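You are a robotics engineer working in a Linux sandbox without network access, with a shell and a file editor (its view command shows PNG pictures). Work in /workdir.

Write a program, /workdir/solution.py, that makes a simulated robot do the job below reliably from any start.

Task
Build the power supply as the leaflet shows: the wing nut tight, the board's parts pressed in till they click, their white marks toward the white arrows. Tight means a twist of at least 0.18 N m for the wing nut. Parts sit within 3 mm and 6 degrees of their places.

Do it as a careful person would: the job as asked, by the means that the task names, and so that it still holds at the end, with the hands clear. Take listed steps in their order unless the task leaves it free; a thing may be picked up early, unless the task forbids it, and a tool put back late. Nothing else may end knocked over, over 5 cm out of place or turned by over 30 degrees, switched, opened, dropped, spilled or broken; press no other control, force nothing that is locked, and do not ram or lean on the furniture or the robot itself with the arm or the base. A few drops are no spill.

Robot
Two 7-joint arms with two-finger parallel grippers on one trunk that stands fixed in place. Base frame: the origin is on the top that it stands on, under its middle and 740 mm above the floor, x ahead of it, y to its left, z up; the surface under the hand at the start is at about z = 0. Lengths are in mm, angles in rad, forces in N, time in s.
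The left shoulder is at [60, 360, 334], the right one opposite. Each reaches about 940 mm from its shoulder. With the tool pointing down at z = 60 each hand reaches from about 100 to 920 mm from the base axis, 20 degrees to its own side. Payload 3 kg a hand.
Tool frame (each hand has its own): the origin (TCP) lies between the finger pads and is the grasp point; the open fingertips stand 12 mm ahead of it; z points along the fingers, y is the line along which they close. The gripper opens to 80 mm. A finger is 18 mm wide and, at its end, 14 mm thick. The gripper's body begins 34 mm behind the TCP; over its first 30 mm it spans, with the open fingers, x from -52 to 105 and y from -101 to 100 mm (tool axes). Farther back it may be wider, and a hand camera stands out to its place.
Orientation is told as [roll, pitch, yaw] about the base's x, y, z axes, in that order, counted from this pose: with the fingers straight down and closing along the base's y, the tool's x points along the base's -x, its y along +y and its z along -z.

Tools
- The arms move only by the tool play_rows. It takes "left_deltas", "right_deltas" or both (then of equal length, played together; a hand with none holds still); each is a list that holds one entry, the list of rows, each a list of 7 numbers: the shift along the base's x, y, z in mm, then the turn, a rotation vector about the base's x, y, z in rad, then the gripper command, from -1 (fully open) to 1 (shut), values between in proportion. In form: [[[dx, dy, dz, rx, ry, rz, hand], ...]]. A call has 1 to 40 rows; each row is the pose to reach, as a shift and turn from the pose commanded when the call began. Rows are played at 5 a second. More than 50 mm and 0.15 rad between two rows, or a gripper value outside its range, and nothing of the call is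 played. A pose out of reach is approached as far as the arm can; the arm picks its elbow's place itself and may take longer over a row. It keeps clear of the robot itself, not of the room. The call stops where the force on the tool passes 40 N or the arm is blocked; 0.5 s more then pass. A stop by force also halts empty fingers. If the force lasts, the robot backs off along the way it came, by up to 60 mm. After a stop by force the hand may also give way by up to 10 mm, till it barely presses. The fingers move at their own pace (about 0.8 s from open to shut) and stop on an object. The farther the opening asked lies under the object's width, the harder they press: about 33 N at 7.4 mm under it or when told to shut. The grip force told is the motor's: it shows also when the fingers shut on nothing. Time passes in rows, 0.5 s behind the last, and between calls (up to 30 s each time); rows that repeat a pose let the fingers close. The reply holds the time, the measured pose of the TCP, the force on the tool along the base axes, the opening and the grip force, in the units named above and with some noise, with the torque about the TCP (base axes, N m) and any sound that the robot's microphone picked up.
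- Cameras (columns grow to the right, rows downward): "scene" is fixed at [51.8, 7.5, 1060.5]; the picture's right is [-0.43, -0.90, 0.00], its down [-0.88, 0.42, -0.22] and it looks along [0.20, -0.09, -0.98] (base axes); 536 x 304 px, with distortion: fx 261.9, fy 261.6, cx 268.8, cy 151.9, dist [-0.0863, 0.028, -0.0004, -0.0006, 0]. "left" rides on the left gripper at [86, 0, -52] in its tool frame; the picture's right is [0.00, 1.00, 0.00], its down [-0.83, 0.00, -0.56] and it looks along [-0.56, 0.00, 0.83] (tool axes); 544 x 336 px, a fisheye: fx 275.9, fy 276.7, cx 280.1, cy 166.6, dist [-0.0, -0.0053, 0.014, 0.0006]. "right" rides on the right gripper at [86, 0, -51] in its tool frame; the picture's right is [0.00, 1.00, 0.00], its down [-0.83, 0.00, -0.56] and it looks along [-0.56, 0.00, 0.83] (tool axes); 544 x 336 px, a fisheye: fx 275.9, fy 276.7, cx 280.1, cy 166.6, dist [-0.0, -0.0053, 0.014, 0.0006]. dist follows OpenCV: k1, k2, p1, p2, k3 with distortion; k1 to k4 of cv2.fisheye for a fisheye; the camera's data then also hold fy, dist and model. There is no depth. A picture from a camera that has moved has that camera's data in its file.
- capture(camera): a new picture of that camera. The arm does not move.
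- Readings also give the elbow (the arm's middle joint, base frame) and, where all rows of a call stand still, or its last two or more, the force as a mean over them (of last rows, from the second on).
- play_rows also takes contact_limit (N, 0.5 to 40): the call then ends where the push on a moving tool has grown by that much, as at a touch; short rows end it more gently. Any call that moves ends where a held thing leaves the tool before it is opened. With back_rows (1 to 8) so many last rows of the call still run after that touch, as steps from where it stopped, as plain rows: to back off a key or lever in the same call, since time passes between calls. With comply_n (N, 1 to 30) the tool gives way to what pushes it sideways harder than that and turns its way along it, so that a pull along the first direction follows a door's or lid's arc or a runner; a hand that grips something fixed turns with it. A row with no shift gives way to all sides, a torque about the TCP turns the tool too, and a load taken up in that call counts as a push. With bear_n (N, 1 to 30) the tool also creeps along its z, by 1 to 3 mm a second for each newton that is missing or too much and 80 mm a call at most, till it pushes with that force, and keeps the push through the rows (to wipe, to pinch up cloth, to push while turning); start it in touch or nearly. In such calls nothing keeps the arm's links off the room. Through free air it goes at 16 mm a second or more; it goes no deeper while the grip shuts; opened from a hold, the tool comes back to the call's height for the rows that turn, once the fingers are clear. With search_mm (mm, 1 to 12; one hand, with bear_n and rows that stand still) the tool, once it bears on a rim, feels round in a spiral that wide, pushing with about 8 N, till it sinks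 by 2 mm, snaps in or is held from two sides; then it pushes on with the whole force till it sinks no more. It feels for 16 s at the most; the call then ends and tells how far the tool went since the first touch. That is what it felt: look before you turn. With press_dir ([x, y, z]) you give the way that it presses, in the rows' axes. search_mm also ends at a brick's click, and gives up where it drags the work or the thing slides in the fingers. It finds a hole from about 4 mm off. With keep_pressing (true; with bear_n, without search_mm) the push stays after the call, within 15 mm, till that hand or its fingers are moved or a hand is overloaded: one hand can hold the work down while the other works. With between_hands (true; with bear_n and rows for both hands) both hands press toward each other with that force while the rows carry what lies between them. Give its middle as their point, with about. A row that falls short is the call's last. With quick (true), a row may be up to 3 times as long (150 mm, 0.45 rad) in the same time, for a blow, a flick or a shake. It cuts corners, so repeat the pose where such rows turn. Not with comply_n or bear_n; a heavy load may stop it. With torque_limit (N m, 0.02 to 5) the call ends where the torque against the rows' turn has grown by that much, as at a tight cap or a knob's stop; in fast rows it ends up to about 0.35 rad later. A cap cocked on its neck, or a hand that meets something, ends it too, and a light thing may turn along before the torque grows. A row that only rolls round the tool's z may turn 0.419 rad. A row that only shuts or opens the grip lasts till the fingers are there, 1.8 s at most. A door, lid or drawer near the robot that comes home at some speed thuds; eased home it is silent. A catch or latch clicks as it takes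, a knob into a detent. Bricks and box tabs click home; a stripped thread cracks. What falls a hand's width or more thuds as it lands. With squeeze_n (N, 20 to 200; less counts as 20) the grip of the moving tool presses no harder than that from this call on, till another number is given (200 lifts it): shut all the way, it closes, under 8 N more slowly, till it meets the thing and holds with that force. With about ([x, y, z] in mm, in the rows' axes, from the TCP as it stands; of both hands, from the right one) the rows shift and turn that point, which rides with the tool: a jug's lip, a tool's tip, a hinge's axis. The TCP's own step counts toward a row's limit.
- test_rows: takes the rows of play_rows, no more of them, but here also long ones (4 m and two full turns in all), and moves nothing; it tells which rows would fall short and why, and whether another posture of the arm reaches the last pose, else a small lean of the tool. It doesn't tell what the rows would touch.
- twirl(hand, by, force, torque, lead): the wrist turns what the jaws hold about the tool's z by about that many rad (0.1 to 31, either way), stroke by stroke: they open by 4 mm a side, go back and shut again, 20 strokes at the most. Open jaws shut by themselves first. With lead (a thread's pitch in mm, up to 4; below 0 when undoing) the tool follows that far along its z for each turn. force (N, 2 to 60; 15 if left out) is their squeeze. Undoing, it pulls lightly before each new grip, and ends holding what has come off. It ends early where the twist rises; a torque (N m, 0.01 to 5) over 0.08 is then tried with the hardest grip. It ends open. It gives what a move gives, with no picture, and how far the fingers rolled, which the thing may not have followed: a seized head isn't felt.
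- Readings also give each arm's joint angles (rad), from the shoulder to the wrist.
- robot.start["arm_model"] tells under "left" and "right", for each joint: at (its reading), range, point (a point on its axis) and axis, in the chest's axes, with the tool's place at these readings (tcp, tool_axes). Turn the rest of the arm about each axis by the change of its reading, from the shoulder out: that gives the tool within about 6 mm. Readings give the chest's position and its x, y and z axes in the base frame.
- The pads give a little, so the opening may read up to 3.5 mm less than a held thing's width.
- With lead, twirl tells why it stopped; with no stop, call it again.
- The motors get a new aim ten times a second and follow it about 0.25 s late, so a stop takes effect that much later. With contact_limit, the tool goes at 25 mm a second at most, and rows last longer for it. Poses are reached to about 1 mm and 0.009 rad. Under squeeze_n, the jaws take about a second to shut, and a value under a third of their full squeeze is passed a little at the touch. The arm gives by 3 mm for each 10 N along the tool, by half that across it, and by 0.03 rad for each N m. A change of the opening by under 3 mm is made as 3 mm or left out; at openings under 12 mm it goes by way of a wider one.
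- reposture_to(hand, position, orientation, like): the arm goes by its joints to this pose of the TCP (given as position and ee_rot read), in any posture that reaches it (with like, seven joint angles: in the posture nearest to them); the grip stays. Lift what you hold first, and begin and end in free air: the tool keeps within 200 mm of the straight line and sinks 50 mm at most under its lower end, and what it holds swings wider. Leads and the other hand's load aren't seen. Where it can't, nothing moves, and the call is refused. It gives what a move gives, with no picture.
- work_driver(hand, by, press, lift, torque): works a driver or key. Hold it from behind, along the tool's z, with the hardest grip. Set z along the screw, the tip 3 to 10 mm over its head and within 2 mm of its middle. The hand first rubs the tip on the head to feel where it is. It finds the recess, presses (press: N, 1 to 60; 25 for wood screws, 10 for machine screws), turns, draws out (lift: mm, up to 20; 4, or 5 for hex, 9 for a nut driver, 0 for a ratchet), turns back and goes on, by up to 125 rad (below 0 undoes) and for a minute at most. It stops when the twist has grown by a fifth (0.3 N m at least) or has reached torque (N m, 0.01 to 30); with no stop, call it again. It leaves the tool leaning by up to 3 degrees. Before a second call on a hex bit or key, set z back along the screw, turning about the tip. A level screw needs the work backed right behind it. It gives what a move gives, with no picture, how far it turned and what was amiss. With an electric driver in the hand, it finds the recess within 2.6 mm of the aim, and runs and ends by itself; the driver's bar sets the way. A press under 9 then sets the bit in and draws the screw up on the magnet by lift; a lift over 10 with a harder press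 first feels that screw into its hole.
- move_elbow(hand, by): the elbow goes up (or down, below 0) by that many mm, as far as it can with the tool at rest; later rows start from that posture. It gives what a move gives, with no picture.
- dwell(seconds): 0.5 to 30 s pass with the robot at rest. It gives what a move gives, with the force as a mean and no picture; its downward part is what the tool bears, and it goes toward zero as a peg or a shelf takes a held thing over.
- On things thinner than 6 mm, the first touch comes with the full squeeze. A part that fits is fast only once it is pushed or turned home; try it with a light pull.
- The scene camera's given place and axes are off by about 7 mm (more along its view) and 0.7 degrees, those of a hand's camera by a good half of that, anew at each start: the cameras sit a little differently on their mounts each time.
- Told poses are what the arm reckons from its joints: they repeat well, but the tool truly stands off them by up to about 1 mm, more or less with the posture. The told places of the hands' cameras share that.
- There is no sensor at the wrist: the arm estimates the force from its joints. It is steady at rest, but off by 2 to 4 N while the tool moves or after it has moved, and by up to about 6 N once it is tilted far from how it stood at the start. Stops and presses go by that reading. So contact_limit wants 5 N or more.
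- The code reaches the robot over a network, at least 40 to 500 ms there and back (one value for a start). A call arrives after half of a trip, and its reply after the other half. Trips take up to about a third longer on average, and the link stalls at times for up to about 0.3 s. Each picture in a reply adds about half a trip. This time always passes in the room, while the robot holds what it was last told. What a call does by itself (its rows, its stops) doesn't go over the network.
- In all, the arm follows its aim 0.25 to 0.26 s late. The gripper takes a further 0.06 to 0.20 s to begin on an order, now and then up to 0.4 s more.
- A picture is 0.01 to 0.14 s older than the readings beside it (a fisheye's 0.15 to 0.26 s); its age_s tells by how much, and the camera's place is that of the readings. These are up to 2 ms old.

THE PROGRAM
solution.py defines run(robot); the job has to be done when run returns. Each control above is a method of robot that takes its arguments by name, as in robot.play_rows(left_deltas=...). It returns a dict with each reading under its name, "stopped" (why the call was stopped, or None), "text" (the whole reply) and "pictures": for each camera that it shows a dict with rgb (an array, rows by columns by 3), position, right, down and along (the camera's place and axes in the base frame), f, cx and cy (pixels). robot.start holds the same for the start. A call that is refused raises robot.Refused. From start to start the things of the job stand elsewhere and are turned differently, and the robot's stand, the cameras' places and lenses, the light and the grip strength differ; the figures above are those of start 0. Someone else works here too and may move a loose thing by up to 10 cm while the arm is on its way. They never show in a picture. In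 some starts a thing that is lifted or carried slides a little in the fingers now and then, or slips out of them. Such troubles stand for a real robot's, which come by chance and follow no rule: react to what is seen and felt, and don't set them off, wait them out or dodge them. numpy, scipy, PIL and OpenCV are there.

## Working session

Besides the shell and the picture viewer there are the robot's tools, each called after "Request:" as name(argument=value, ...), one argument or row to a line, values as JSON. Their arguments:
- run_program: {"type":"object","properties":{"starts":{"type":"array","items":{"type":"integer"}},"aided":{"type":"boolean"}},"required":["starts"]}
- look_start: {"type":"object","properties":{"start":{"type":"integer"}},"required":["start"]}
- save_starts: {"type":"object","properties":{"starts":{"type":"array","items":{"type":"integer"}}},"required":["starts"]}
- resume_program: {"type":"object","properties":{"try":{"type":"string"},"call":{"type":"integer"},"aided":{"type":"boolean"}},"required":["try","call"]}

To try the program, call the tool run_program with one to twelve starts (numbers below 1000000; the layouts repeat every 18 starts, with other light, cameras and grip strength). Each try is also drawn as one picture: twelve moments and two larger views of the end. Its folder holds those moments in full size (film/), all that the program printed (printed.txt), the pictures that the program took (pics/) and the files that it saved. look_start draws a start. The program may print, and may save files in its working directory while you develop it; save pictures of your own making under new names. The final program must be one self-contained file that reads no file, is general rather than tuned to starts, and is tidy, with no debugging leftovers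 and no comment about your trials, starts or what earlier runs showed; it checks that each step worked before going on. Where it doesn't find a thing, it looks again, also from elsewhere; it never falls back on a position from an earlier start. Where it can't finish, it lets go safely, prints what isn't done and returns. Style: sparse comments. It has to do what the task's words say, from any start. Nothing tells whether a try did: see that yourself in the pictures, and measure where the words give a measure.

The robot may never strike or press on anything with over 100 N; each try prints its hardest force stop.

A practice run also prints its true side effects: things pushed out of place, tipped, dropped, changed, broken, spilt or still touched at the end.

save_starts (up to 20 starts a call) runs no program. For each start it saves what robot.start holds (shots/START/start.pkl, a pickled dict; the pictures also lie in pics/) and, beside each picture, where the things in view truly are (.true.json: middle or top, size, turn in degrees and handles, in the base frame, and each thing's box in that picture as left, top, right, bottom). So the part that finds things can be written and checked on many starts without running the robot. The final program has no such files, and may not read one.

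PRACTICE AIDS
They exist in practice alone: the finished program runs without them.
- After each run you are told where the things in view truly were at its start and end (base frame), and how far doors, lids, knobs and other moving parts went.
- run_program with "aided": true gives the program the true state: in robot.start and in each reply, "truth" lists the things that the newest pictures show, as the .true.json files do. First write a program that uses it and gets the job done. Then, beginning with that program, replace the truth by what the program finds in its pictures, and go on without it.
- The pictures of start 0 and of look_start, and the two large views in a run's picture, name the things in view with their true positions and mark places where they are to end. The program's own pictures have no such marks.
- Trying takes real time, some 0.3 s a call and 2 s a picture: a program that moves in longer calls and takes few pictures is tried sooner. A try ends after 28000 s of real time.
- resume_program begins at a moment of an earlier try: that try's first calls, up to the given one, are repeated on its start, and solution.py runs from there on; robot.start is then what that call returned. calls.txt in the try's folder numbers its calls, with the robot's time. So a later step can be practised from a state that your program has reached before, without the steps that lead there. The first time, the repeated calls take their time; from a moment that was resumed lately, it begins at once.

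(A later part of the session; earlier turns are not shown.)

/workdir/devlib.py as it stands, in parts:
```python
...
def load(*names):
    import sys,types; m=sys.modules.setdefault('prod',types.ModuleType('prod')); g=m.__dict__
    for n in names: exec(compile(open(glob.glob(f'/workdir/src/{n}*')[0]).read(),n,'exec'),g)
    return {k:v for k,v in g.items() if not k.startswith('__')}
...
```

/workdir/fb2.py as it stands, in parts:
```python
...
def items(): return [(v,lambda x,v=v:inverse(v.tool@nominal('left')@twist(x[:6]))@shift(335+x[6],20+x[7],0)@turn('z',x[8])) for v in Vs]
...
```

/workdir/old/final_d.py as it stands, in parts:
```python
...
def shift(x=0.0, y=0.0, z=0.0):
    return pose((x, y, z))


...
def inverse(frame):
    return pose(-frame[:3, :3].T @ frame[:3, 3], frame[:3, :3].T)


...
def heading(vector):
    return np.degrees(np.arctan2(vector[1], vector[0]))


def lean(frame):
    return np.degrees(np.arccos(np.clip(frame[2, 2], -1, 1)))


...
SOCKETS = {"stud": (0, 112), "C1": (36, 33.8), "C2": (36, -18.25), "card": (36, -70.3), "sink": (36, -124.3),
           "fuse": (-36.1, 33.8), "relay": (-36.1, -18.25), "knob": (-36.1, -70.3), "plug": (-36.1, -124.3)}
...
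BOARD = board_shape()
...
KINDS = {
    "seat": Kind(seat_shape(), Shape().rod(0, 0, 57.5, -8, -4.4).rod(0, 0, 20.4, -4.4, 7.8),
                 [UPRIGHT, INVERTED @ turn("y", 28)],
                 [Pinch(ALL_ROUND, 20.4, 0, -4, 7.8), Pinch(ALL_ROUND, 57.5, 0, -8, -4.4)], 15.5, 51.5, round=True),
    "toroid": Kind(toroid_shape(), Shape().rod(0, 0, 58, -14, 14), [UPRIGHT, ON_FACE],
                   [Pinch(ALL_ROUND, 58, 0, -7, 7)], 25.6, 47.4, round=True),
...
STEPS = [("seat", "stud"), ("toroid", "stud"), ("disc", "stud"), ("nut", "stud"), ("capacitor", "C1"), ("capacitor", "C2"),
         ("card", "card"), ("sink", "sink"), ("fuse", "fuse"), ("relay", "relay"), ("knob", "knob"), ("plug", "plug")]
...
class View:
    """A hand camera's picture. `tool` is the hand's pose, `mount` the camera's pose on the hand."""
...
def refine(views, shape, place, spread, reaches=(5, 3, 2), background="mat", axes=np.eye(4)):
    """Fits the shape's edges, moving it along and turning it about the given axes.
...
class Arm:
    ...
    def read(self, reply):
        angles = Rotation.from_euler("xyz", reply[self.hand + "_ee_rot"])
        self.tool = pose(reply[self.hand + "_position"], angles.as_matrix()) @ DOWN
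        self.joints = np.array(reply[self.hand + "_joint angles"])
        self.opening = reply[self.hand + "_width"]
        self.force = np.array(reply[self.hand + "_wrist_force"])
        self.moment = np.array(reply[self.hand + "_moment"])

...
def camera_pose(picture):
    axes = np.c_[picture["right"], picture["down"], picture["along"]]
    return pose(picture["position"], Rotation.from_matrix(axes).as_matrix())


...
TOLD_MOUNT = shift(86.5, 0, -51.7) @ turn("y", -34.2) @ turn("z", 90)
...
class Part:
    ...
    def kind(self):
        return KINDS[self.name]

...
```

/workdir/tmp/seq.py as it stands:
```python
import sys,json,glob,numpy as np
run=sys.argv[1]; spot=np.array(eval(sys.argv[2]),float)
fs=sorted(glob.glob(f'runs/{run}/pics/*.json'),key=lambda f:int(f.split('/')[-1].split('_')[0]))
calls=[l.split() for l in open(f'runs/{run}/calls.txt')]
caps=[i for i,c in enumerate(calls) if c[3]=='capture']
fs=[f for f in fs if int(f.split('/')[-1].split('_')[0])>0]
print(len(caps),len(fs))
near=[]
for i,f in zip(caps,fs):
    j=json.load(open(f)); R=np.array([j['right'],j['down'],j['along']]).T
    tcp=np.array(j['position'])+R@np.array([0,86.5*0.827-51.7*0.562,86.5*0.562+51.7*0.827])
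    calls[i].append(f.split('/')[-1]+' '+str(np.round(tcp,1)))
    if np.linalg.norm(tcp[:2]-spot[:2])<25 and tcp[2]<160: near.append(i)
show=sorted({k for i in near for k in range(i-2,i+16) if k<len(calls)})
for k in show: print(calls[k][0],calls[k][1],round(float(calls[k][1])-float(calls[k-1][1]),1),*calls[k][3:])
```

```bash
cd /workdir && cmp solution.py old/final_d.py && echo same && cat tmp/audit.py && python tmp/audit.py runs/045* 2>&1 | cut -c1-220; ls runs | tail -7
```

```text
same
import sys,json,glob,numpy as np
def audit(run):
    fs=sorted(glob.glob(f'{run}/pics/*.json'),key=lambda f:int(f.split('/')[-1].split('_')[0]))
    fs=[f for f in fs if int(f.split('/')[-1].split('_')[0])>0]
    calls=[l.split() for l in open(f'{run}/calls.txt')]
    caps=[i for i,c in enumerate(calls) if c[3]=='capture']
    t=np.array([float(c[1]) for c in calls]); d=np.diff(t,prepend=0)
    tcp=[]
    for f in fs:
        j=json.load(open(f)); R=np.array([j['right'],j['down'],j['along']]).T
        tcp.append(np.array(j['position'])+R@np.array([0,42.5,91.4]))
    lat=np.median(d[[c for c in caps]])
    for k in range(len(caps)-1):
        a=caps[k]; b=a+1
        while b<len(calls) and calls[b][3]=='play_rows': b+=1
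        seq=d[a+1:b]-lat
        presses=np.sum(np.abs(seq[2:]-2.5)<0.25)
        if 6<=len(seq)<25 and presses>=2:
            print(run[5:],calls[a][0],np.round(tcp[k]).astype(int),' '.join(f'{x:.1f}' for x in seq),'->',calls[b][3])
for r in sys.argv[1:]: audit(r)
045_start92 339 [320 -45  69] 1.6 1.4 2.6 2.4 1.1 1.1 1.3 1.3 1.1 -> capture
045_start92 411 [322 -97  63] 1.7 1.2 2.5 2.6 1.0 1.1 1.3 1.3 1.0 -> capture
045_start92 524 [ 322 -203   68] 1.6 3.4 2.5 1.2 1.1 1.8 0.9 1.3 2.6 1.0 1.1 1.5 2.6 1.8 -> reposture_to
045_start92 806 [249 -45  48] 1.5 1.2 2.6 2.5 1.1 1.1 1.3 1.1 1.0 -> capture
045_start94 555 [ 421 -104   66] 1.6 3.4 2.5 1.1 1.1 1.8 0.9 1.3 2.5 1.1 1.1 1.8 2.5 1.7 8.6 -> reposture_to
045_start95 393 [422 -49  71] 1.7 1.3 2.5 2.5 1.1 1.1 1.2 1.2 1.1 -> capture
045_start95 485 [ 421 -155   68] 1.6 3.3 2.4 1.2 1.0 1.3 0.8 1.4 2.4 1.1 1.1 1.4 2.4 1.7 7.4 -> reposture_to
044_start59
045_start90
045_start91
045_start92
045_start93
045_start94
045_start95
```

View /workdir/runs/045_start93/film.png

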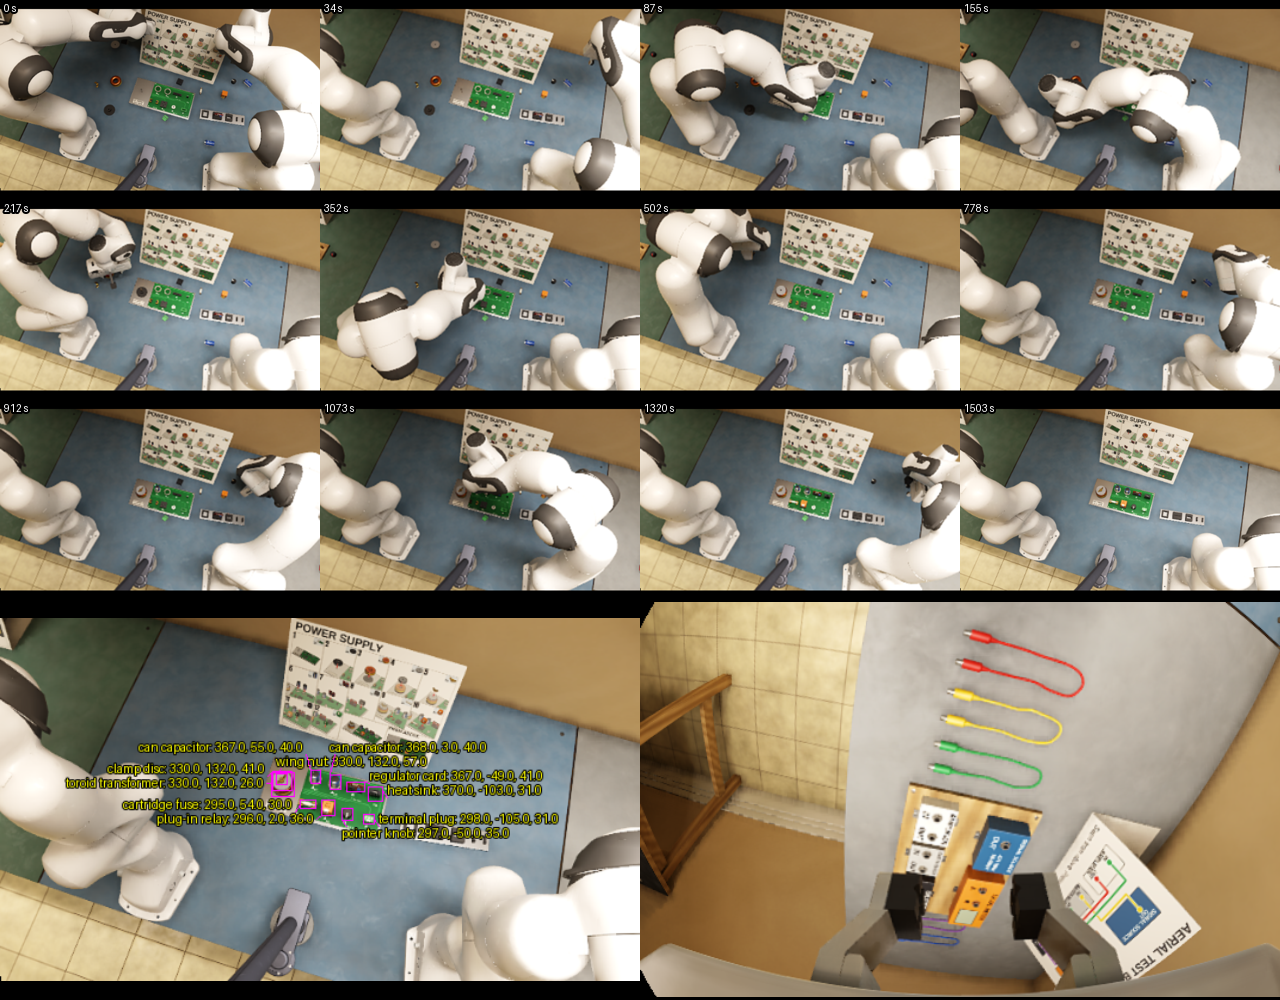

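Request:
run_program(
  starts=[96,97,98,99,100,101],
)

```text
start 96: the program ran to its end; ended at 1512 s after 840 calls; force stops 1, the hardest at 40 N; side effects: none; picture: runs/046_start96/film.png
truly, at the start (base frame, mm): transformer seat middle [324.0, 280.0, 8.0], turned 96.0 degrees; toroid transformer middle [468.0, 117.0, 14.0], turned 2.0 degrees; clamp disc middle [281.0, 155.0, 8.0], turned 129.0 degrees; wing nut middle [505.0, 262.0, 7.0], turned -94.0 degrees; can capacitor middle [475.0, -100.0, 13.0], turned -162.0 degrees; can capacitor middle [436.0, -535.0, 13.0], turned -134.0 degrees; regulator card middle [291.0, -369.0, 35.0], turned -91.0 degrees; heat sink middle [188.0, -112.0, 11.0], turned -29.0 degrees; cartridge fuse middle [350.0, -468.0, 5.0], turned -77.0 degrees; plug-in relay middle [357.0, -592.0, 14.0], turned 65.0 degrees; pointer knob middle [488.0, -379.0, 10.0], turned -71.0 degrees; terminal plug middle [254.0, -530.0, 8.0], turned 105.0 degrees; power supply leaflet middle [617.0, -63.0, 133.0], turned -89.0 degrees; parts holder middle [294.0, -397.0, 11.0], turned -91.0 degrees; power supply chassis middle [335.0, -80.0, 30.0], turned -90.0 degrees
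truly, at the end (base frame, mm): transformer seat middle [334.0, 33.0, 16.0], turned -29.0 degrees; toroid transformer middle [334.0, 33.0, 26.0], turned -27.0 degrees; clamp disc middle [333.0, 33.0, 41.0], turned 39.0 degrees; wing nut middle [334.0, 33.0, 57.0], turned -47.0 degrees; can capacitor middle [371.0, -97.0, 40.0], turned -90.0 degrees; can capacitor middle [370.0, -45.0, 40.0], turned -90.0 degrees; regulator card middle [368.0, -149.0, 41.0], turned -89.0 degrees; heat sink middle [371.0, -203.0, 31.0], turned 90.0 degrees; cartridge fuse middle [298.0, -45.0, 30.0], turned 90.0 degrees; plug-in relay middle [299.0, -97.0, 36.0], turned -90.0 degrees; pointer knob middle [299.0, -149.0, 35.0], turned -89.0 degrees; terminal plug middle [299.0, -203.0, 31.0], turned -90.0 degrees
The power supply is built.

start 97: the program ran to its end; ended at 1344 s after 753 calls; force stops 0; side effects: none; picture: runs/046_start97/film.png
truly, at the start (base frame, mm): transformer seat middle [318.0, 323.0, 8.0], turned -49.0 degrees; toroid transformer middle [511.0, 280.0, 14.0], turned 80.0 degrees; clamp disc middle [520.0, 18.0, 8.0], turned -156.0 degrees; wing nut middle [406.0, 229.0, 7.0], turned 41.0 degrees; can capacitor middle [520.0, -375.0, 13.0], turned 55.0 degrees; can capacitor middle [211.0, 0.0, 13.0], turned -83.0 degrees; regulator card middle [422.0, -278.0, 35.0], turned -93.0 degrees; heat sink middle [535.0, -186.0, 11.0], turned 18.0 degrees; cartridge fuse middle [292.0, -335.0, 5.0], turned 38.0 degrees; plug-in relay middle [463.0, -274.0, 18.0], turned -7.0 degrees; pointer knob middle [621.0, -328.0, 10.0], turned -149.0 degrees; terminal plug middle [290.0, -387.0, 8.0], turned 120.0 degrees; parts holder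 middle [423.0, -306.0, 11.0], turned -93.0 degrees; power supply leaflet middle [674.0, 0.0, 133.0], turned -90.0 degrees; power supply chassis middle [385.0, 20.0, 30.0], turned -90.0 degrees
truly, at the end (base frame, mm): transformer seat middle [386.0, 132.0, 16.0], turned -169.0 degrees; toroid transformer middle [386.0, 132.0, 26.0], turned -14.0 degrees; clamp disc middle [385.0, 132.0, 41.0], turned 174.0 degrees; wing nut middle [385.0, 132.0, 57.0], turned 75.0 degrees; can capacitor middle [421.0, 54.0, 40.0], turned -90.0 degrees; can capacitor middle [421.0, 2.0, 40.0], turned -90.0 degrees; regulator card middle [419.0, -50.0, 41.0], turned -90.0 degrees; heat sink middle [421.0, -104.0, 31.0], turned -90.0 degrees; cartridge fuse middle [349.0, 55.0, 30.0], turned -90.0 degrees; plug-in relay middle [349.0, 2.0, 36.0], turned -90.0 degrees; pointer knob middle [349.0, -50.0, 35.0], turned -90.0 degrees; terminal plug middle [349.0, -104.0, 31.0], turned -90.0 degrees
The power supply is built.

start 98: the program ran to its end; ended at 2379 s after 1139 calls; force stops 0; side effects: none; picture: runs/046_start98/film.png
truly, at the start (base frame, mm): transformer seat middle [105.0, 240.0, 8.0], turned 71.0 degrees; toroid transformer middle [356.0, 388.0, 14.0], turned 101.0 degrees; clamp disc middle [523.0, 229.0, 8.0], turned 156.0 degrees; wing nut middle [546.0, 353.0, 7.0], turned 16.0 degrees; can capacitor middle [73.0, -196.0, 13.0], turned 125.0 degrees; can capacitor middle [173.0, -281.0, 13.0], turned 105.0 degrees; regulator card middle [257.0, -267.0, 35.0], turned -90.0 degrees; heat sink middle [367.0, -266.0, 11.0], turned -99.0 degrees; cartridge fuse middle [306.0, -314.0, 5.0], turned -61.0 degrees; plug-in relay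 middle [269.0, -424.0, 19.0], turned -78.0 degrees; pointer knob middle [529.0, -375.0, 10.0], turned 44.0 degrees; terminal plug middle [174.0, -142.0, 8.0], turned -157.0 degrees; power supply leaflet middle [559.0, -47.0, 133.0], turned -84.0 degrees; parts holder middle [260.0, -295.0, 11.0], turned -90.0 degrees; power supply chassis middle [285.0, 20.0, 30.0], turned -90.0 degrees
truly, at the end (base frame, mm): transformer seat middle [285.0, 131.0, 16.0], turned -16.0 degrees; toroid transformer middle [285.0, 131.0, 26.0], turned 16.0 degrees; clamp disc middle [285.0, 131.0, 41.0], turned -145.0 degrees; wing nut middle [284.0, 131.0, 57.0], turned 43.0 degrees; can capacitor middle [320.0, 53.0, 40.0], turned -90.0 degrees; can capacitor middle [321.0, 1.0, 40.0], turned -90.0 degrees; regulator card middle [318.0, -51.0, 41.0], turned -89.0 degrees; heat sink middle [321.0, -105.0, 31.0], turned 90.0 degrees; cartridge fuse middle [248.0, 54.0, 30.0], turned 90.0 degrees; plug-in relay middle [249.0, 1.0, 36.0], turned -90.0 degrees; pointer knob middle [249.0, -51.0, 35.0], turned -91.0 degrees; terminal plug middle [249.0, -105.0, 31.0], turned -90.0 degrees
The power supply is built.

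start 99: the program ran to its end; ended at 1733 s after 888 calls; force stops 0; side effects: none; picture: runs/046_start99/film.png
truly, at the start (base frame, mm): transformer seat middle [497.0, 267.0, 8.0], turned 163.0 degrees; toroid transformer middle [165.0, -53.0, 14.0], turned -157.0 degrees; clamp disc middle [407.0, 179.0, 8.0], turned -177.0 degrees; can capacitor middle [200.0, -370.0, 13.0], turned -2.0 degrees; can capacitor middle [526.0, -211.0, 13.0], turned -94.0 degrees; regulator card middle [372.0, -384.0, 35.0], turned -89.0 degrees; heat sink middle [209.0, -532.0, 11.0], turned -147.0 degrees; cartridge fuse middle [452.0, -378.0, 5.0], turned 35.0 degrees; plug-in relay middle [516.0, -404.0, 14.0], turned 123.0 degrees; pointer knob middle [182.0, -261.0, 10.0], turned 102.0 degrees; terminal plug middle [344.0, -499.0, 13.0], turned -2.0 degrees; power supply leaflet middle [667.0, -59.0, 133.0], turned -87.0 degrees; parts holder middle [375.0, -412.0, 11.0], turned -89.0 degrees; power supply chassis middle [385.0, -80.0, 30.0], turned -90.0 degrees
truly, at the end (base frame, mm): transformer seat middle [386.0, 32.0, 16.0], turned 71.0 degrees; toroid transformer middle [386.0, 32.0, 26.0], turned 21.0 degrees; clamp disc middle [386.0, 32.0, 41.0], turned -177.0 degrees; wing nut middle [385.0, 32.0, 57.0], turned -73.0 degrees; can capacitor middle [421.0, -98.0, 40.0], turned -89.0 degrees; can capacitor middle [421.0, -46.0, 40.0], turned -90.0 degrees; regulator card middle [419.0, -150.0, 41.0], turned -90.0 degrees; heat sink middle [421.0, -204.0, 31.0], turned 90.0 degrees; cartridge fuse middle [349.0, -46.0, 30.0], turned 90.0 degrees; plug-in relay middle [349.0, -98.0, 36.0], turned -90.0 degrees; pointer knob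 middle [349.0, -150.0, 35.0], turned -90.0 degrees; terminal plug middle [349.0, -204.0, 31.0], turned -90.0 degrees
The power supply is built.

start 100: the program ran to its end; ended at 1512 s after 750 calls; force stops 0; side effects: none; picture: runs/046_start100/film.png
truly, at the start (base frame, mm): transformer seat middle [289.0, 243.0, 8.0], turned 62.0 degrees; toroid transformer middle [307.0, 341.0, 14.0], turned -161.0 degrees; clamp disc middle [457.0, 50.0, 8.0], turned 3.0 degrees; wing nut middle [610.0, 217.0, 7.0], turned 166.0 degrees; can capacitor middle [147.0, -120.0, 13.0], turned 42.0 degrees; can capacitor middle [434.0, -301.0, 13.0], turned -147.0 degrees; regulator card middle [247.0, -361.0, 35.0], turned -60.0 degrees; heat sink middle [406.0, -243.0, 11.0], turned -11.0 degrees; cartridge fuse middle [504.0, -272.0, 5.0], turned 175.0 degrees; plug-in relay middle [243.0, -232.0, 14.0], turned 61.0 degrees; pointer knob middle [448.0, -169.0, 10.0], turned -166.0 degrees; terminal plug middle [452.0, -506.0, 8.0], turned -44.0 degrees; power supply leaflet middle [617.0, -34.0, 133.0], turned -90.0 degrees; power supply chassis middle [335.0, -30.0, 30.0], turned -90.0 degrees; parts holder middle [264.0, -384.0, 11.0], turned -60.0 degrees
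truly, at the end (base frame, mm): transformer seat middle [335.0, 81.0, 16.0], turned -83.0 degrees; toroid transformer middle [336.0, 81.0, 26.0], turned 49.0 degrees; clamp disc middle [335.0, 81.0, 41.0], turned 5.0 degrees; wing nut middle [335.0, 82.0, 57.0], turned 109.0 degrees; can capacitor middle [371.0, -48.0, 40.0], turned -90.0 degrees; regulator card middle [369.0, -100.0, 41.0], turned -90.0 degrees; heat sink middle [371.0, -154.0, 31.0], turned 90.0 degrees; cartridge fuse middle [299.0, 4.0, 30.0], turned -90.0 degrees; plug-in relay middle [299.0, -48.0, 36.0], turned -90.0 degrees; pointer knob middle [299.0, -100.0, 35.0], turned -89.0 degrees; terminal plug middle [299.0, -155.0, 31.0], turned -90.0 degrees
The power supply is built.

start 101: the program ran to its end; ended at 1875 s after 917 calls; force stops 0; side effects: none; picture: runs/046_start101/film.png
truly, at the start (base frame, mm): transformer seat middle [525.0, 260.0, 8.0], turned 55.0 degrees; toroid transformer middle [150.0, 177.0, 14.0], turned -3.0 degrees; clamp disc middle [325.0, 247.0, 8.0], turned -71.0 degrees; wing nut middle [345.0, 452.0, 7.0], turned 176.0 degrees; can capacitor middle [111.0, -62.0, 13.0], turned 112.0 degrees; can capacitor middle [122.0, -153.0, 13.0], turned -40.0 degrees; regulator card middle [257.0, -267.0, 35.0], turned -90.0 degrees; heat sink middle [411.0, -208.0, 11.0], turned -119.0 degrees; cartridge fuse middle [432.0, -95.0, 5.0], turned 48.0 degrees; plug-in relay middle [187.0, -221.0, 14.0], turned 88.0 degrees; pointer knob middle [322.0, -353.0, 10.0], turned -1.0 degrees; terminal plug middle [310.0, -278.0, 8.0], turned 8.0 degrees; power supply leaflet middle [562.0, -74.0, 133.0], turned -90.0 degrees; power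 supply chassis middle [285.0, 20.0, 30.0], turned -90.0 degrees
truly, at the end (base frame, mm): transformer seat middle [285.0, 131.0, 16.0], turned -5.0 degrees; toroid transformer middle [285.0, 131.0, 26.0], turned -91.0 degrees; clamp disc middle [285.0, 131.0, 41.0], turned -158.0 degrees; wing nut middle [285.0, 131.0, 57.0], turned -149.0 degrees; can capacitor middle [321.0, 53.0, 40.0], turned -88.0 degrees; can capacitor middle [322.0, 1.0, 40.0], turned -87.0 degrees; regulator card middle [320.0, -51.0, 41.0], turned -90.0 degrees; heat sink middle [323.0, -105.0, 31.0], turned -89.0 degrees; cartridge fuse middle [249.0, 53.0, 30.0], turned -89.0 degrees; plug-in relay middle [250.0, 0.0, 36.0], turned -90.0 degrees; pointer knob middle [251.0, -52.0, 35.0], turned -89.0 degrees; terminal plug middle [251.0, -106.0, 31.0], turned -90.0 degrees
The power supply is built.
```

```bash
cd /workdir && cmp solution.py old/final_d.py && echo same; cat tmp/endcheck.py; python tmp/endcheck.py 046_start100 "(371,4,40)"; python tmp/audit.py runs/046* 2>&1 | cut -c1-220; python tmp/seq.py 046_start100 "(371,4)" 2>&1 | cut -c1-200 | tail -30
```

```text
same
import sys,json,glob,numpy as np
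from PIL import Image
G={'__name__':'x'}; exec(open('old/final_c.py').read(),G); globals().update({k:v for k,v in G.items() if k!='__name__'})
run=sys.argv[1]; spot=np.array(eval(sys.argv[2]),float)
fs=sorted(glob.glob(f'runs/{run}/pics/*.png'),key=lambda f:int(f.split('/')[-1].split('_')[0]))
out=[]
for f in fs[::-1]:
    j=json.load(open(f[:-4]+'.json')); p=Image.open(f).convert('RGB'); j['rgb']=np.array(p)
    v=View(j,'right',camera_pose(j)@inverse(TOLD_MOUNT),TOLD_MOUNT,40)
    px=v.pixels(spot[None])[0]; d=np.linalg.norm(spot-j['position'])
    if v.inside(px[None],45)[0] and d<260 and px[1]<215:
        w=int(276*45/d); out.append(p.crop((int(px[0])-w,int(px[1])-w,int(px[0])+w,int(px[1])+w)).resize((330,330),Image.BICUBIC)); print(f.split('/')[-1],end=' ')
    if len(out)==4: break
im=Image.new('RGB',(1320,330))
for k,p in enumerate(out): im.paste(p,(330*k,0))
im.save('tmp/a.png')
771_right.png 678_right.png 647_right.png 646_right.png 046_start101 614 [ 320 -104   66] 1.7 1.4 5.0 2.6 1.1 1.2 1.3 1.0 1.4 2.5 1.2 1.1 1.6 2.6 1.7 7.7 -> reposture_to
046_start101 709 [249  54  50] 1.7 1.7 2.6 2.6 1.2 1.7 1.4 1.1 -> capture
046_start97 329 [422  54  71] 1.7 1.5 2.7 2.5 1.1 1.7 1.3 1.1 -> capture
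046_start97 509 [ 421 -103   65] 1.6 1.3 12.0 2.5 1.1 1.1 1.4 0.9 1.3 2.5 1.1 1.2 1.4 2.6 1.7 7.6 -> reposture_to
363 771.7 1.9 reposture_to
364 773.4 1.7 reposture_to
365 773.7 0.3 capture 412_left.json [372.2   4.8 108.2]
366 776.0 2.3 play_rows
367 776.3 0.3 capture 414_left.json [372.5   4.6  63.1]
368 778.5 2.2 play_rows
369 780.2 1.7 play_rows
370 788.1 7.9 play_rows
371 790.9 2.8 play_rows
372 792.3 1.4 play_rows
373 794.3 2.0 play_rows
374 795.7 1.4 play_rows
375 797.0 1.3 play_rows
376 797.3 0.3 capture 423_left.json [371.6   4.3 115.6]
377 797.8 0.5 capture 424_left.json [371.7   4.3 115.5]
378 801.2 3.4 reposture_to
379 803.3 2.1 reposture_to
380 806.0 2.7 reposture_to
381 808.8 2.8 reposture_to
382 811.2 2.4 reposture_to
383 813.0 1.8 reposture_to
384 813.3 0.3 capture 432_right.json [ 138.4 -130.6   93.4]
385 815.5 2.2 reposture_to
386 818.0 2.5 reposture_to
387 820.6 2.6 reposture_to
388 823.2 2.6 reposture_to
389 825.2 2.0 reposture_to
390 825.5 0.3 capture 438_right.json [ 147.8 -128.7   93.1]
391 849.9 24.4 play_rows
392 851.8 1.9 reposture_to
```

View /workdir/tmp/a.png

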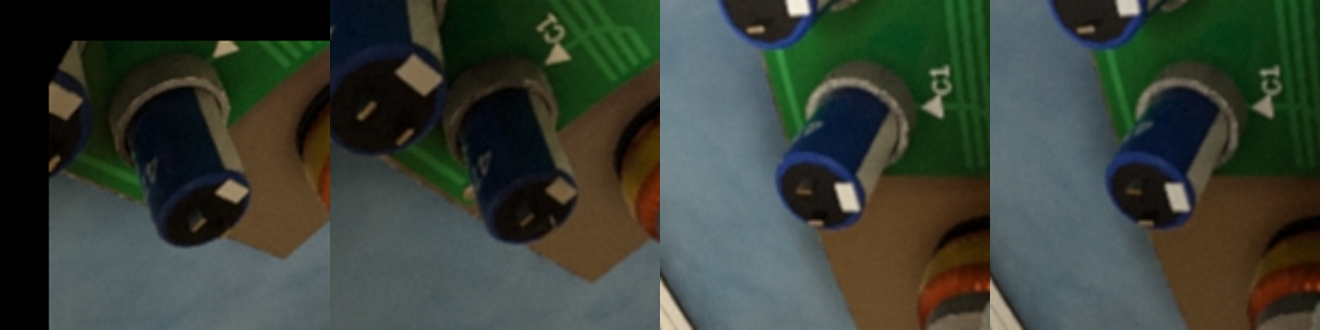

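View /workdir/runs/046_start100/film.png

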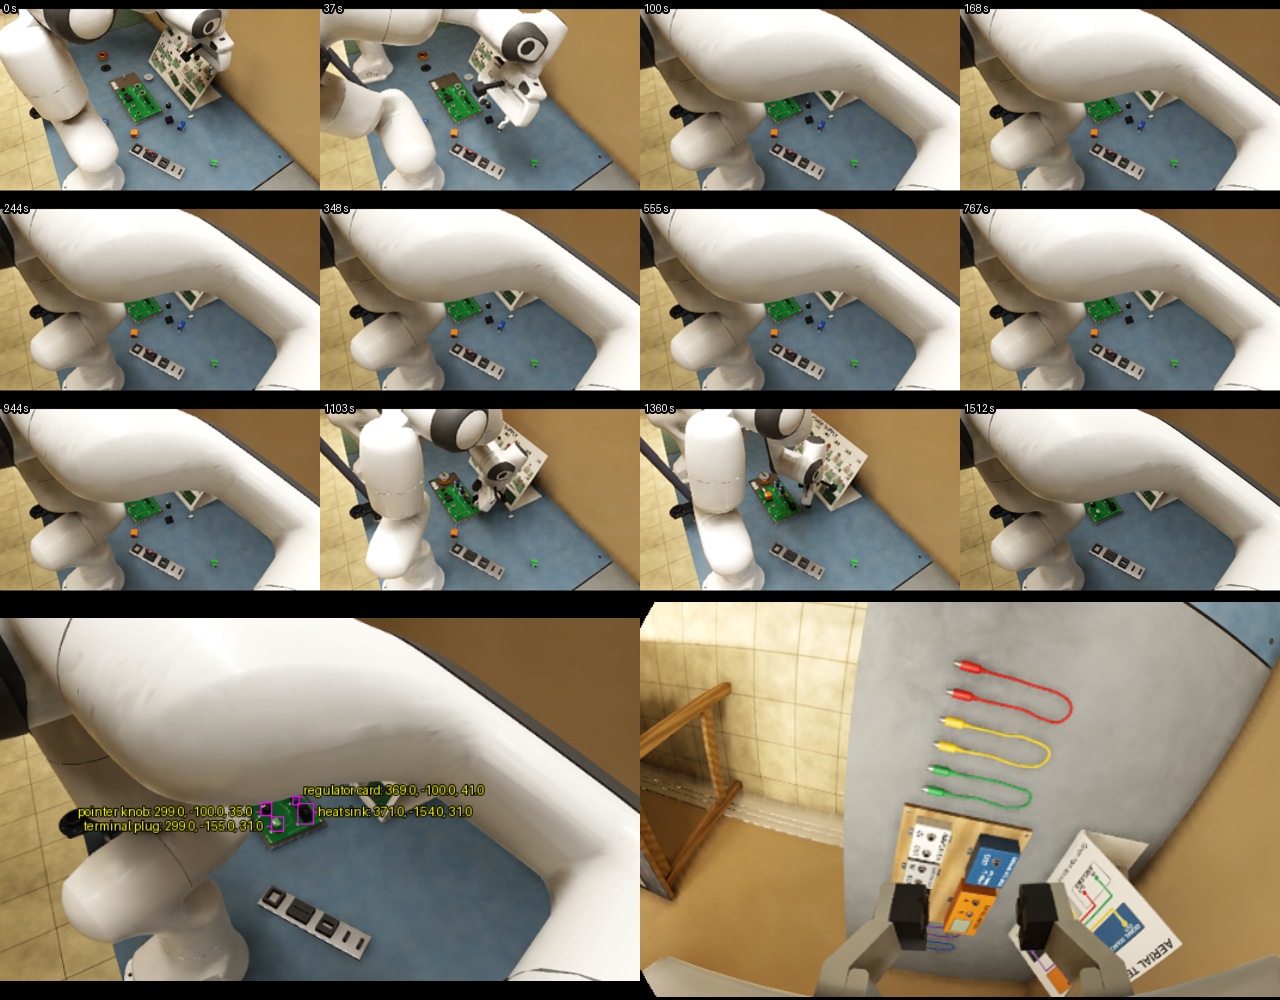

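```bash
cd /workdir && cat > tmp/meas.py <<'E'
import sys,json,glob,numpy as np
from PIL import Image
G={'__name__':'x'}; exec(open('old/final_d.py').read(),G); globals().update({k:v for k,v in G.items() if k!='__name__'})
run=sys.argv[1]; name=sys.argv[2]; socket=sys.argv[3]; b0=shift(*eval(sys.argv[4])); kind=KINDS[name]
for n in sys.argv[5:]:
    f=f'runs/{run}/pics/{n}'
    j=json.load(open(f+'.json')); j['rgb']=np.array(Image.open(f+'.png').convert('RGB'))
    v=View(j,n.split('_')[1],camera_pose(j)@inverse(TOLD_MOUNT),TOLD_MOUNT,40)
    v.hiding=[(KINDS[k].bulk,b0@shift(*SOCKETS[s],KINDS[k].seated)) for k,s in STEPS[:8]]
    board,bs=refine([v],BOARD,b0,(4,4,4,0.02,0.02,0.02),(10,8,5,3,2))
    v.hiding=[]
    home=board@shift(*SOCKETS[socket],kind.seated)
    p,s=refine([v],kind.shape,home,(1,1,3,0.02,0.02,0.1),(6,4,2),'other')
    d=inverse(home)@p
    print(n,'board',round(bs,2),'part',round(s,2),np.round(d[:3,3],1),'yaw',round(heading(d[:,0]),1),'lean',round(lean(d),1))
E
python tmp/meas.py 046_start100 capacitor C1 "(335,-30,0)" 423_left 424_left 646_right 647_right 678_right
```

```text
423_left board 0.9 part 0.84 [0.1 0.1 0.4] yaw 0.7 lean 1.1
424_left board 0.9 part 0.83 [0.1 0.1 0.4] yaw 0.7 lean 1.1
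646_right board 0.84 part 0.84 [0.2 0.4 0.2] yaw 1.0 lean 1.7
647_right board 0.85 part 0.84 [0.2 0.5 0.2] yaw 1.3 lean 1.7
678_right board 0.89 part 0.82 [-0.3 -0.2  0. ] yaw 1.9 lean 0.0
```

Request:
run_program(
  starts=[102,103,104,105,106,107],
)

```text
start 102: the program ran to its end; ended at 1459 s after 807 calls; force stops 0; side effects: none; picture: runs/047_start102/film.png
truly, at the start (base frame, mm): transformer seat middle [470.0, 257.0, 8.0], turned 76.0 degrees; clamp disc middle [305.0, 338.0, 8.0], turned 49.0 degrees; wing nut middle [305.0, 224.0, 7.0], turned -91.0 degrees; can capacitor middle [405.0, -196.0, 13.0], turned 121.0 degrees; can capacitor middle [403.0, -269.0, 13.0], turned 99.0 degrees; regulator card middle [307.0, -267.0, 35.0], turned -90.0 degrees; heat sink middle [207.0, -125.0, 11.0], turned -81.0 degrees; cartridge fuse middle [251.0, -306.0, 5.0], turned -82.0 degrees; plug-in relay middle [448.0, 80.0, 14.0], turned 104.0 degrees; pointer knob middle [417.0, -381.0, 10.0], turned 138.0 degrees; terminal plug middle [446.0, -35.0, 8.0], turned 164.0 degrees; power supply leaflet middle [617.0, -26.0, 133.0], turned -92.0 degrees
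truly, at the end (base frame, mm): transformer seat middle [335.0, 131.0, 16.0], turned 17.0 degrees; toroid transformer middle [335.0, 130.0, 26.0], turned -86.0 degrees; clamp disc middle [335.0, 130.0, 41.0], turned -71.0 degrees; can capacitor middle [371.0, 1.0, 40.0], turned -90.0 degrees; can capacitor middle [371.0, 53.0, 40.0], turned -90.0 degrees; regulator card middle [369.0, -51.0, 41.0], turned -90.0 degrees; heat sink middle [371.0, -105.0, 31.0], turned -90.0 degrees; cartridge fuse middle [299.0, 53.0, 30.0], turned 90.0 degrees; plug-in relay middle [299.0, 1.0, 36.0], turned -90.0 degrees; pointer knob middle [299.0, -51.0, 35.0], turned -87.0 degrees; terminal plug middle [299.0, -106.0, 31.0], turned -90.0 degrees
The power supply is built.

start 103: the program ran to its end; ended at 1316 s after 741 calls; force stops 1, the hardest at 40 N; side effects: none; picture: runs/047_start103/film.png
truly, at the start (base frame, mm): transformer seat middle [237.0, 163.0, 8.0], turned 129.0 degrees; toroid transformer middle [375.0, 171.0, 14.0], turned -98.0 degrees; clamp disc middle [153.0, 58.0, 8.0], turned 165.0 degrees; wing nut middle [519.0, 315.0, 7.0], turned -152.0 degrees; can capacitor middle [344.0, -284.0, 13.0], turned 46.0 degrees; can capacitor middle [396.0, -559.0, 13.0], turned -10.0 degrees; regulator card middle [264.0, -384.0, 35.0], turned -85.0 degrees; heat sink middle [378.0, -369.0, 11.0], turned -92.0 degrees; cartridge fuse middle [446.0, -439.0, 5.0], turned 117.0 degrees; plug-in relay middle [159.0, -59.0, 14.0], turned -71.0 degrees; pointer knob middle [460.0, -337.0, 10.0], turned -156.0 degrees; terminal plug middle [245.0, -576.0, 8.0], turned 158.0 degrees; power supply leaflet middle [528.0, -34.0, 133.0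], turned -88.0 degrees; power supply chassis middle [285.0, -80.0, 30.0], turned -90.0 degrees
truly, at the end (base frame, mm): transformer seat middle [285.0, 34.0, 16.0], turned 40.0 degrees; toroid transformer middle [285.0, 33.0, 26.0], turned -127.0 degrees; clamp disc middle [285.0, 34.0, 41.0], turned 160.0 degrees; wing nut middle [285.0, 33.0, 57.0], turned 109.0 degrees; can capacitor middle [321.0, -45.0, 40.0], turned -90.0 degrees; can capacitor middle [321.0, -97.0, 40.0], turned -90.0 degrees; regulator card middle [319.0, -149.0, 41.0], turned -90.0 degrees; heat sink middle [321.0, -203.0, 31.0], turned 90.0 degrees; cartridge fuse middle [249.0, -45.0, 30.0], turned -90.0 degrees; plug-in relay middle [249.0, -97.0, 36.0], turned -90.0 degrees; pointer knob middle [249.0, -149.0, 35.0], turned -90.0 degrees; terminal plug middle [249.0, -203.0, 31.0], turned -89.0 degrees
The power supply is built.

start 104: the program ran to its end; ended at 1927 s after 833 calls; force stops 0; side effects: none; picture: runs/047_start104/film.png
truly, at the start (base frame, mm): transformer seat middle [62.0, 188.0, 8.0], turned 59.0 degrees; toroid transformer middle [406.0, 319.0, 14.0], turned 89.0 degrees; clamp disc middle [423.0, 141.0, 8.0], turned 14.0 degrees; wing nut middle [264.0, 247.0, 7.0], turned -141.0 degrees; can capacitor middle [314.0, -418.0, 13.0], turned -78.0 degrees; can capacitor middle [405.0, -414.0, 13.0], turned -91.0 degrees; regulator card middle [198.0, -308.0, 35.0], turned -78.0 degrees; heat sink middle [301.0, -192.0, 11.0], turned -132.0 degrees; cartridge fuse middle [451.0, -232.0, 5.0], turned -152.0 degrees; plug-in relay middle [405.0, -62.0, 14.0], turned -43.0 degrees; pointer knob middle [392.0, -184.0, 10.0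], turned 109.0 degrees; terminal plug middle [179.0, -171.0, 8.0], turned -141.0 degrees; power supply leaflet middle [579.0, 89.0, 133.0], turned -90.0 degrees; power supply chassis middle [285.0, 20.0, 30.0], turned -90.0 degrees
truly, at the end (base frame, mm): toroid transformer middle [286.0, 131.0, 26.0], turned 59.0 degrees; clamp disc middle [285.0, 130.0, 41.0], turned -16.0 degrees; wing nut middle [285.0, 131.0, 57.0], turned 13.0 degrees; can capacitor middle [321.0, 1.0, 40.0], turned -90.0 degrees; can capacitor middle [321.0, 53.0, 40.0], turned -90.0 degrees; regulator card middle [145.0, -301.0, 3.0], turned 20.0 degrees; heat sink middle [301.0, -192.0, 11.0], turned -132.0 degrees; cartridge fuse middle [451.0, -232.0, 5.0], turned -152.0 degrees; plug-in relay middle [405.0, -62.0, 14.0], turned -43.0 degrees; pointer knob middle [392.0, -184.0, 10.0], turned 109.0 degrees; terminal plug middle [179.0, -171.0, 8.0], turned -141.0 degrees
Stopped: no hand gets at it.
Not done: card (not fitted), sink (not fitted), fuse (not fitted), relay (not fitted), knob (not fitted), plug (not fitted)

start 105: the program ran to its end; ended at 1660 s after 904 calls; force stops 1, the hardest at 40 N; side effects: none; picture: runs/047_start105/film.png
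truly, at the start (base frame, mm): transformer seat middle [295.0, 305.0, 8.0], turned 165.0 degrees; toroid transformer middle [413.0, 280.0, 14.0], turned -100.0 degrees; clamp disc middle [303.0, 452.0, 8.0], turned -46.0 degrees; wing nut middle [429.0, 376.0, 7.0], turned 95.0 degrees; can capacitor middle [544.0, -381.0, 13.0], turned -24.0 degrees; can capacitor middle [184.0, -280.0, 13.0], turned -9.0 degrees; regulator card middle [385.0, -315.0, 35.0], turned -88.0 degrees; heat sink middle [284.0, -277.0, 11.0], turned 175.0 degrees; cartridge fuse middle [514.0, -293.0, 5.0], turned -86.0 degrees; plug-in relay middle [263.0, -97.0, 14.0], turned 102.0 degrees; pointer knob middle [559.0, -205.0, 10.0], turned -125.0 degrees; terminal plug middle [349.0, -438.0, 9.0], turned 63.0 degrees; power supply leaflet middle [628.0, 118.0, 133.0], turned -92.0 degrees; parts holder middle [389.0, -343.0, 11.0], turned -88.0 degrees; power supply chassis middle [385.0, 20.0, 30.0], turned -90.0 degrees
truly, at the end (base frame, mm): transformer seat middle [386.0, 132.0, 16.0], turned 45.0 degrees; toroid transformer middle [385.0, 132.0, 26.0], turned -99.0 degrees; clamp disc middle [385.0, 133.0, 41.0], turned -165.0 degrees; wing nut middle [385.0, 132.0, 57.0], turned 151.0 degrees; can capacitor middle [421.0, 2.0, 40.0], turned -91.0 degrees; can capacitor middle [421.0, 54.0, 40.0], turned -90.0 degrees; regulator card middle [419.0, -49.0, 41.0], turned -90.0 degrees; heat sink middle [421.0, -104.0, 31.0], turned 90.0 degrees; cartridge fuse middle [349.0, 55.0, 30.0], turned -90.0 degrees; plug-in relay middle [349.0, 2.0, 36.0], turned -90.0 degrees; pointer knob middle [349.0, -50.0, 35.0], turned -89.0 degrees; terminal plug middle [349.0, -103.0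, 31.0], turned -90.0 degrees
The power supply is built.

start 106: the program ran to its end; ended at 1596 s after 826 calls; force stops 0; side effects: none; picture: runs/047_start106/film.png
truly, at the start (base frame, mm): transformer seat middle [285.0, 374.0, 8.0], turned 159.0 degrees; toroid transformer middle [467.0, 280.0, 14.0], turned -99.0 degrees; clamp disc middle [492.0, 385.0, 8.0], turned 162.0 degrees; wing nut middle [384.0, 234.0, 7.0], turned -22.0 degrees; can capacitor middle [433.0, -270.0, 13.0], turned 168.0 degrees; can capacitor middle [442.0, 76.0, 13.0], turned -166.0 degrees; regulator card middle [274.0, -266.0, 35.0], turned -92.0 degrees; heat sink middle [554.0, -196.0, 11.0], turned -77.0 degrees; cartridge fuse middle [464.0, -327.0, 5.0], turned 164.0 degrees; plug-in relay middle [463.0, -63.0, 14.0], turned -98.0 degrees; pointer knob middle [420.0, -460.0, 10.0], turned -151.0 degrees; terminal plug middle [321.0, -218.0, 8.0], turned 150.0 degrees; power supply leaflet middle [618.0, 96.0, 133.0], turned -90.0 degrees; power supply chassis middle [335.0, 20.0, 30.0], turned -90.0 degrees; parts holder middle [275.0, -294.0, 11.0], turned -92.0 degrees
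truly, at the end (base frame, mm): transformer seat middle [335.0, 131.0, 16.0], turned 67.0 degrees; toroid transformer middle [336.0, 131.0, 26.0], turned -159.0 degrees; clamp disc middle [335.0, 132.0, 41.0], turned 102.0 degrees; wing nut middle [335.0, 132.0, 57.0], turned -33.0 degrees; can capacitor middle [371.0, 54.0, 40.0], turned -90.0 degrees; can capacitor middle [371.0, 2.0, 40.0], turned -91.0 degrees; regulator card middle [369.0, -50.0, 41.0], turned -90.0 degrees; heat sink middle [371.0, -104.0, 31.0], turned -90.0 degrees; cartridge fuse middle [299.0, 54.0, 30.0], turned 90.0 degrees; plug-in relay middle [299.0, 2.0, 36.0], turned -90.0 degrees; pointer knob middle [299.0, -50.0, 35.0], turned -88.0 degrees; terminal plug middle [299.0, -105.0, 31.0], turned -90.0 degrees
The power supply is built.

start 107: the program ran to its end; ended at 2270 s after 1113 calls; force stops 0; side effects: none; picture: runs/047_start107/film.png
truly, at the start (base frame, mm): transformer seat middle [548.0, 364.0, 8.0], turned 52.0 degrees; toroid transformer middle [190.0, 65.0, 14.0], turned 58.0 degrees; clamp disc middle [407.0, 185.0, 8.0], turned 60.0 degrees; wing nut middle [502.0, 116.0, 7.0], turned 100.0 degrees; can capacitor middle [531.0, -111.0, 13.0], turned -102.0 degrees; can capacitor middle [580.0, -485.0, 13.0], turned -127.0 degrees; regulator card middle [353.0, -365.0, 35.0], turned -82.0 degrees; heat sink middle [254.0, -250.0, 11.0], turned 84.0 degrees; cartridge fuse middle [437.0, -440.0, 5.0], turned 13.0 degrees; plug-in relay middle [441.0, -329.0, 14.0], turned 150.0 degrees; pointer knob middle [189.0, -481.0, 10.0], turned -46.0 degrees; terminal plug middle [541.0, -240.0, 8.0], turned 134.0 degrees; power supply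 leaflet middle [681.0, -71.0, 133.0], turned -90.0 degrees; parts holder middle [360.0, -392.0, 11.0], turned -82.0 degrees; power supply chassis middle [385.0, -80.0, 30.0], turned -90.0 degrees
truly, at the end (base frame, mm): transformer seat middle [383.0, 33.0, 16.0], turned -36.0 degrees; toroid transformer middle [383.0, 32.0, 26.0], turned 89.0 degrees; clamp disc middle [383.0, 32.0, 41.0], turned 89.0 degrees; wing nut middle [383.0, 32.0, 57.0], turned 106.0 degrees; can capacitor middle [420.0, -97.0, 40.0], turned -89.0 degrees; can capacitor middle [419.0, -45.0, 40.0], turned -90.0 degrees; regulator card middle [418.0, -149.0, 41.0], turned -90.0 degrees; heat sink middle [420.0, -203.0, 31.0], turned 90.0 degrees; cartridge fuse middle [347.0, -45.0, 30.0], turned 90.0 degrees; plug-in relay middle [348.0, -98.0, 37.0], turned -90.0 degrees; pointer knob middle [348.0, -150.0, 35.0], turned -89.0 degrees; terminal plug middle [348.0, -204.0, 31.0], turned -90.0 degrees
The power supply is built.
```

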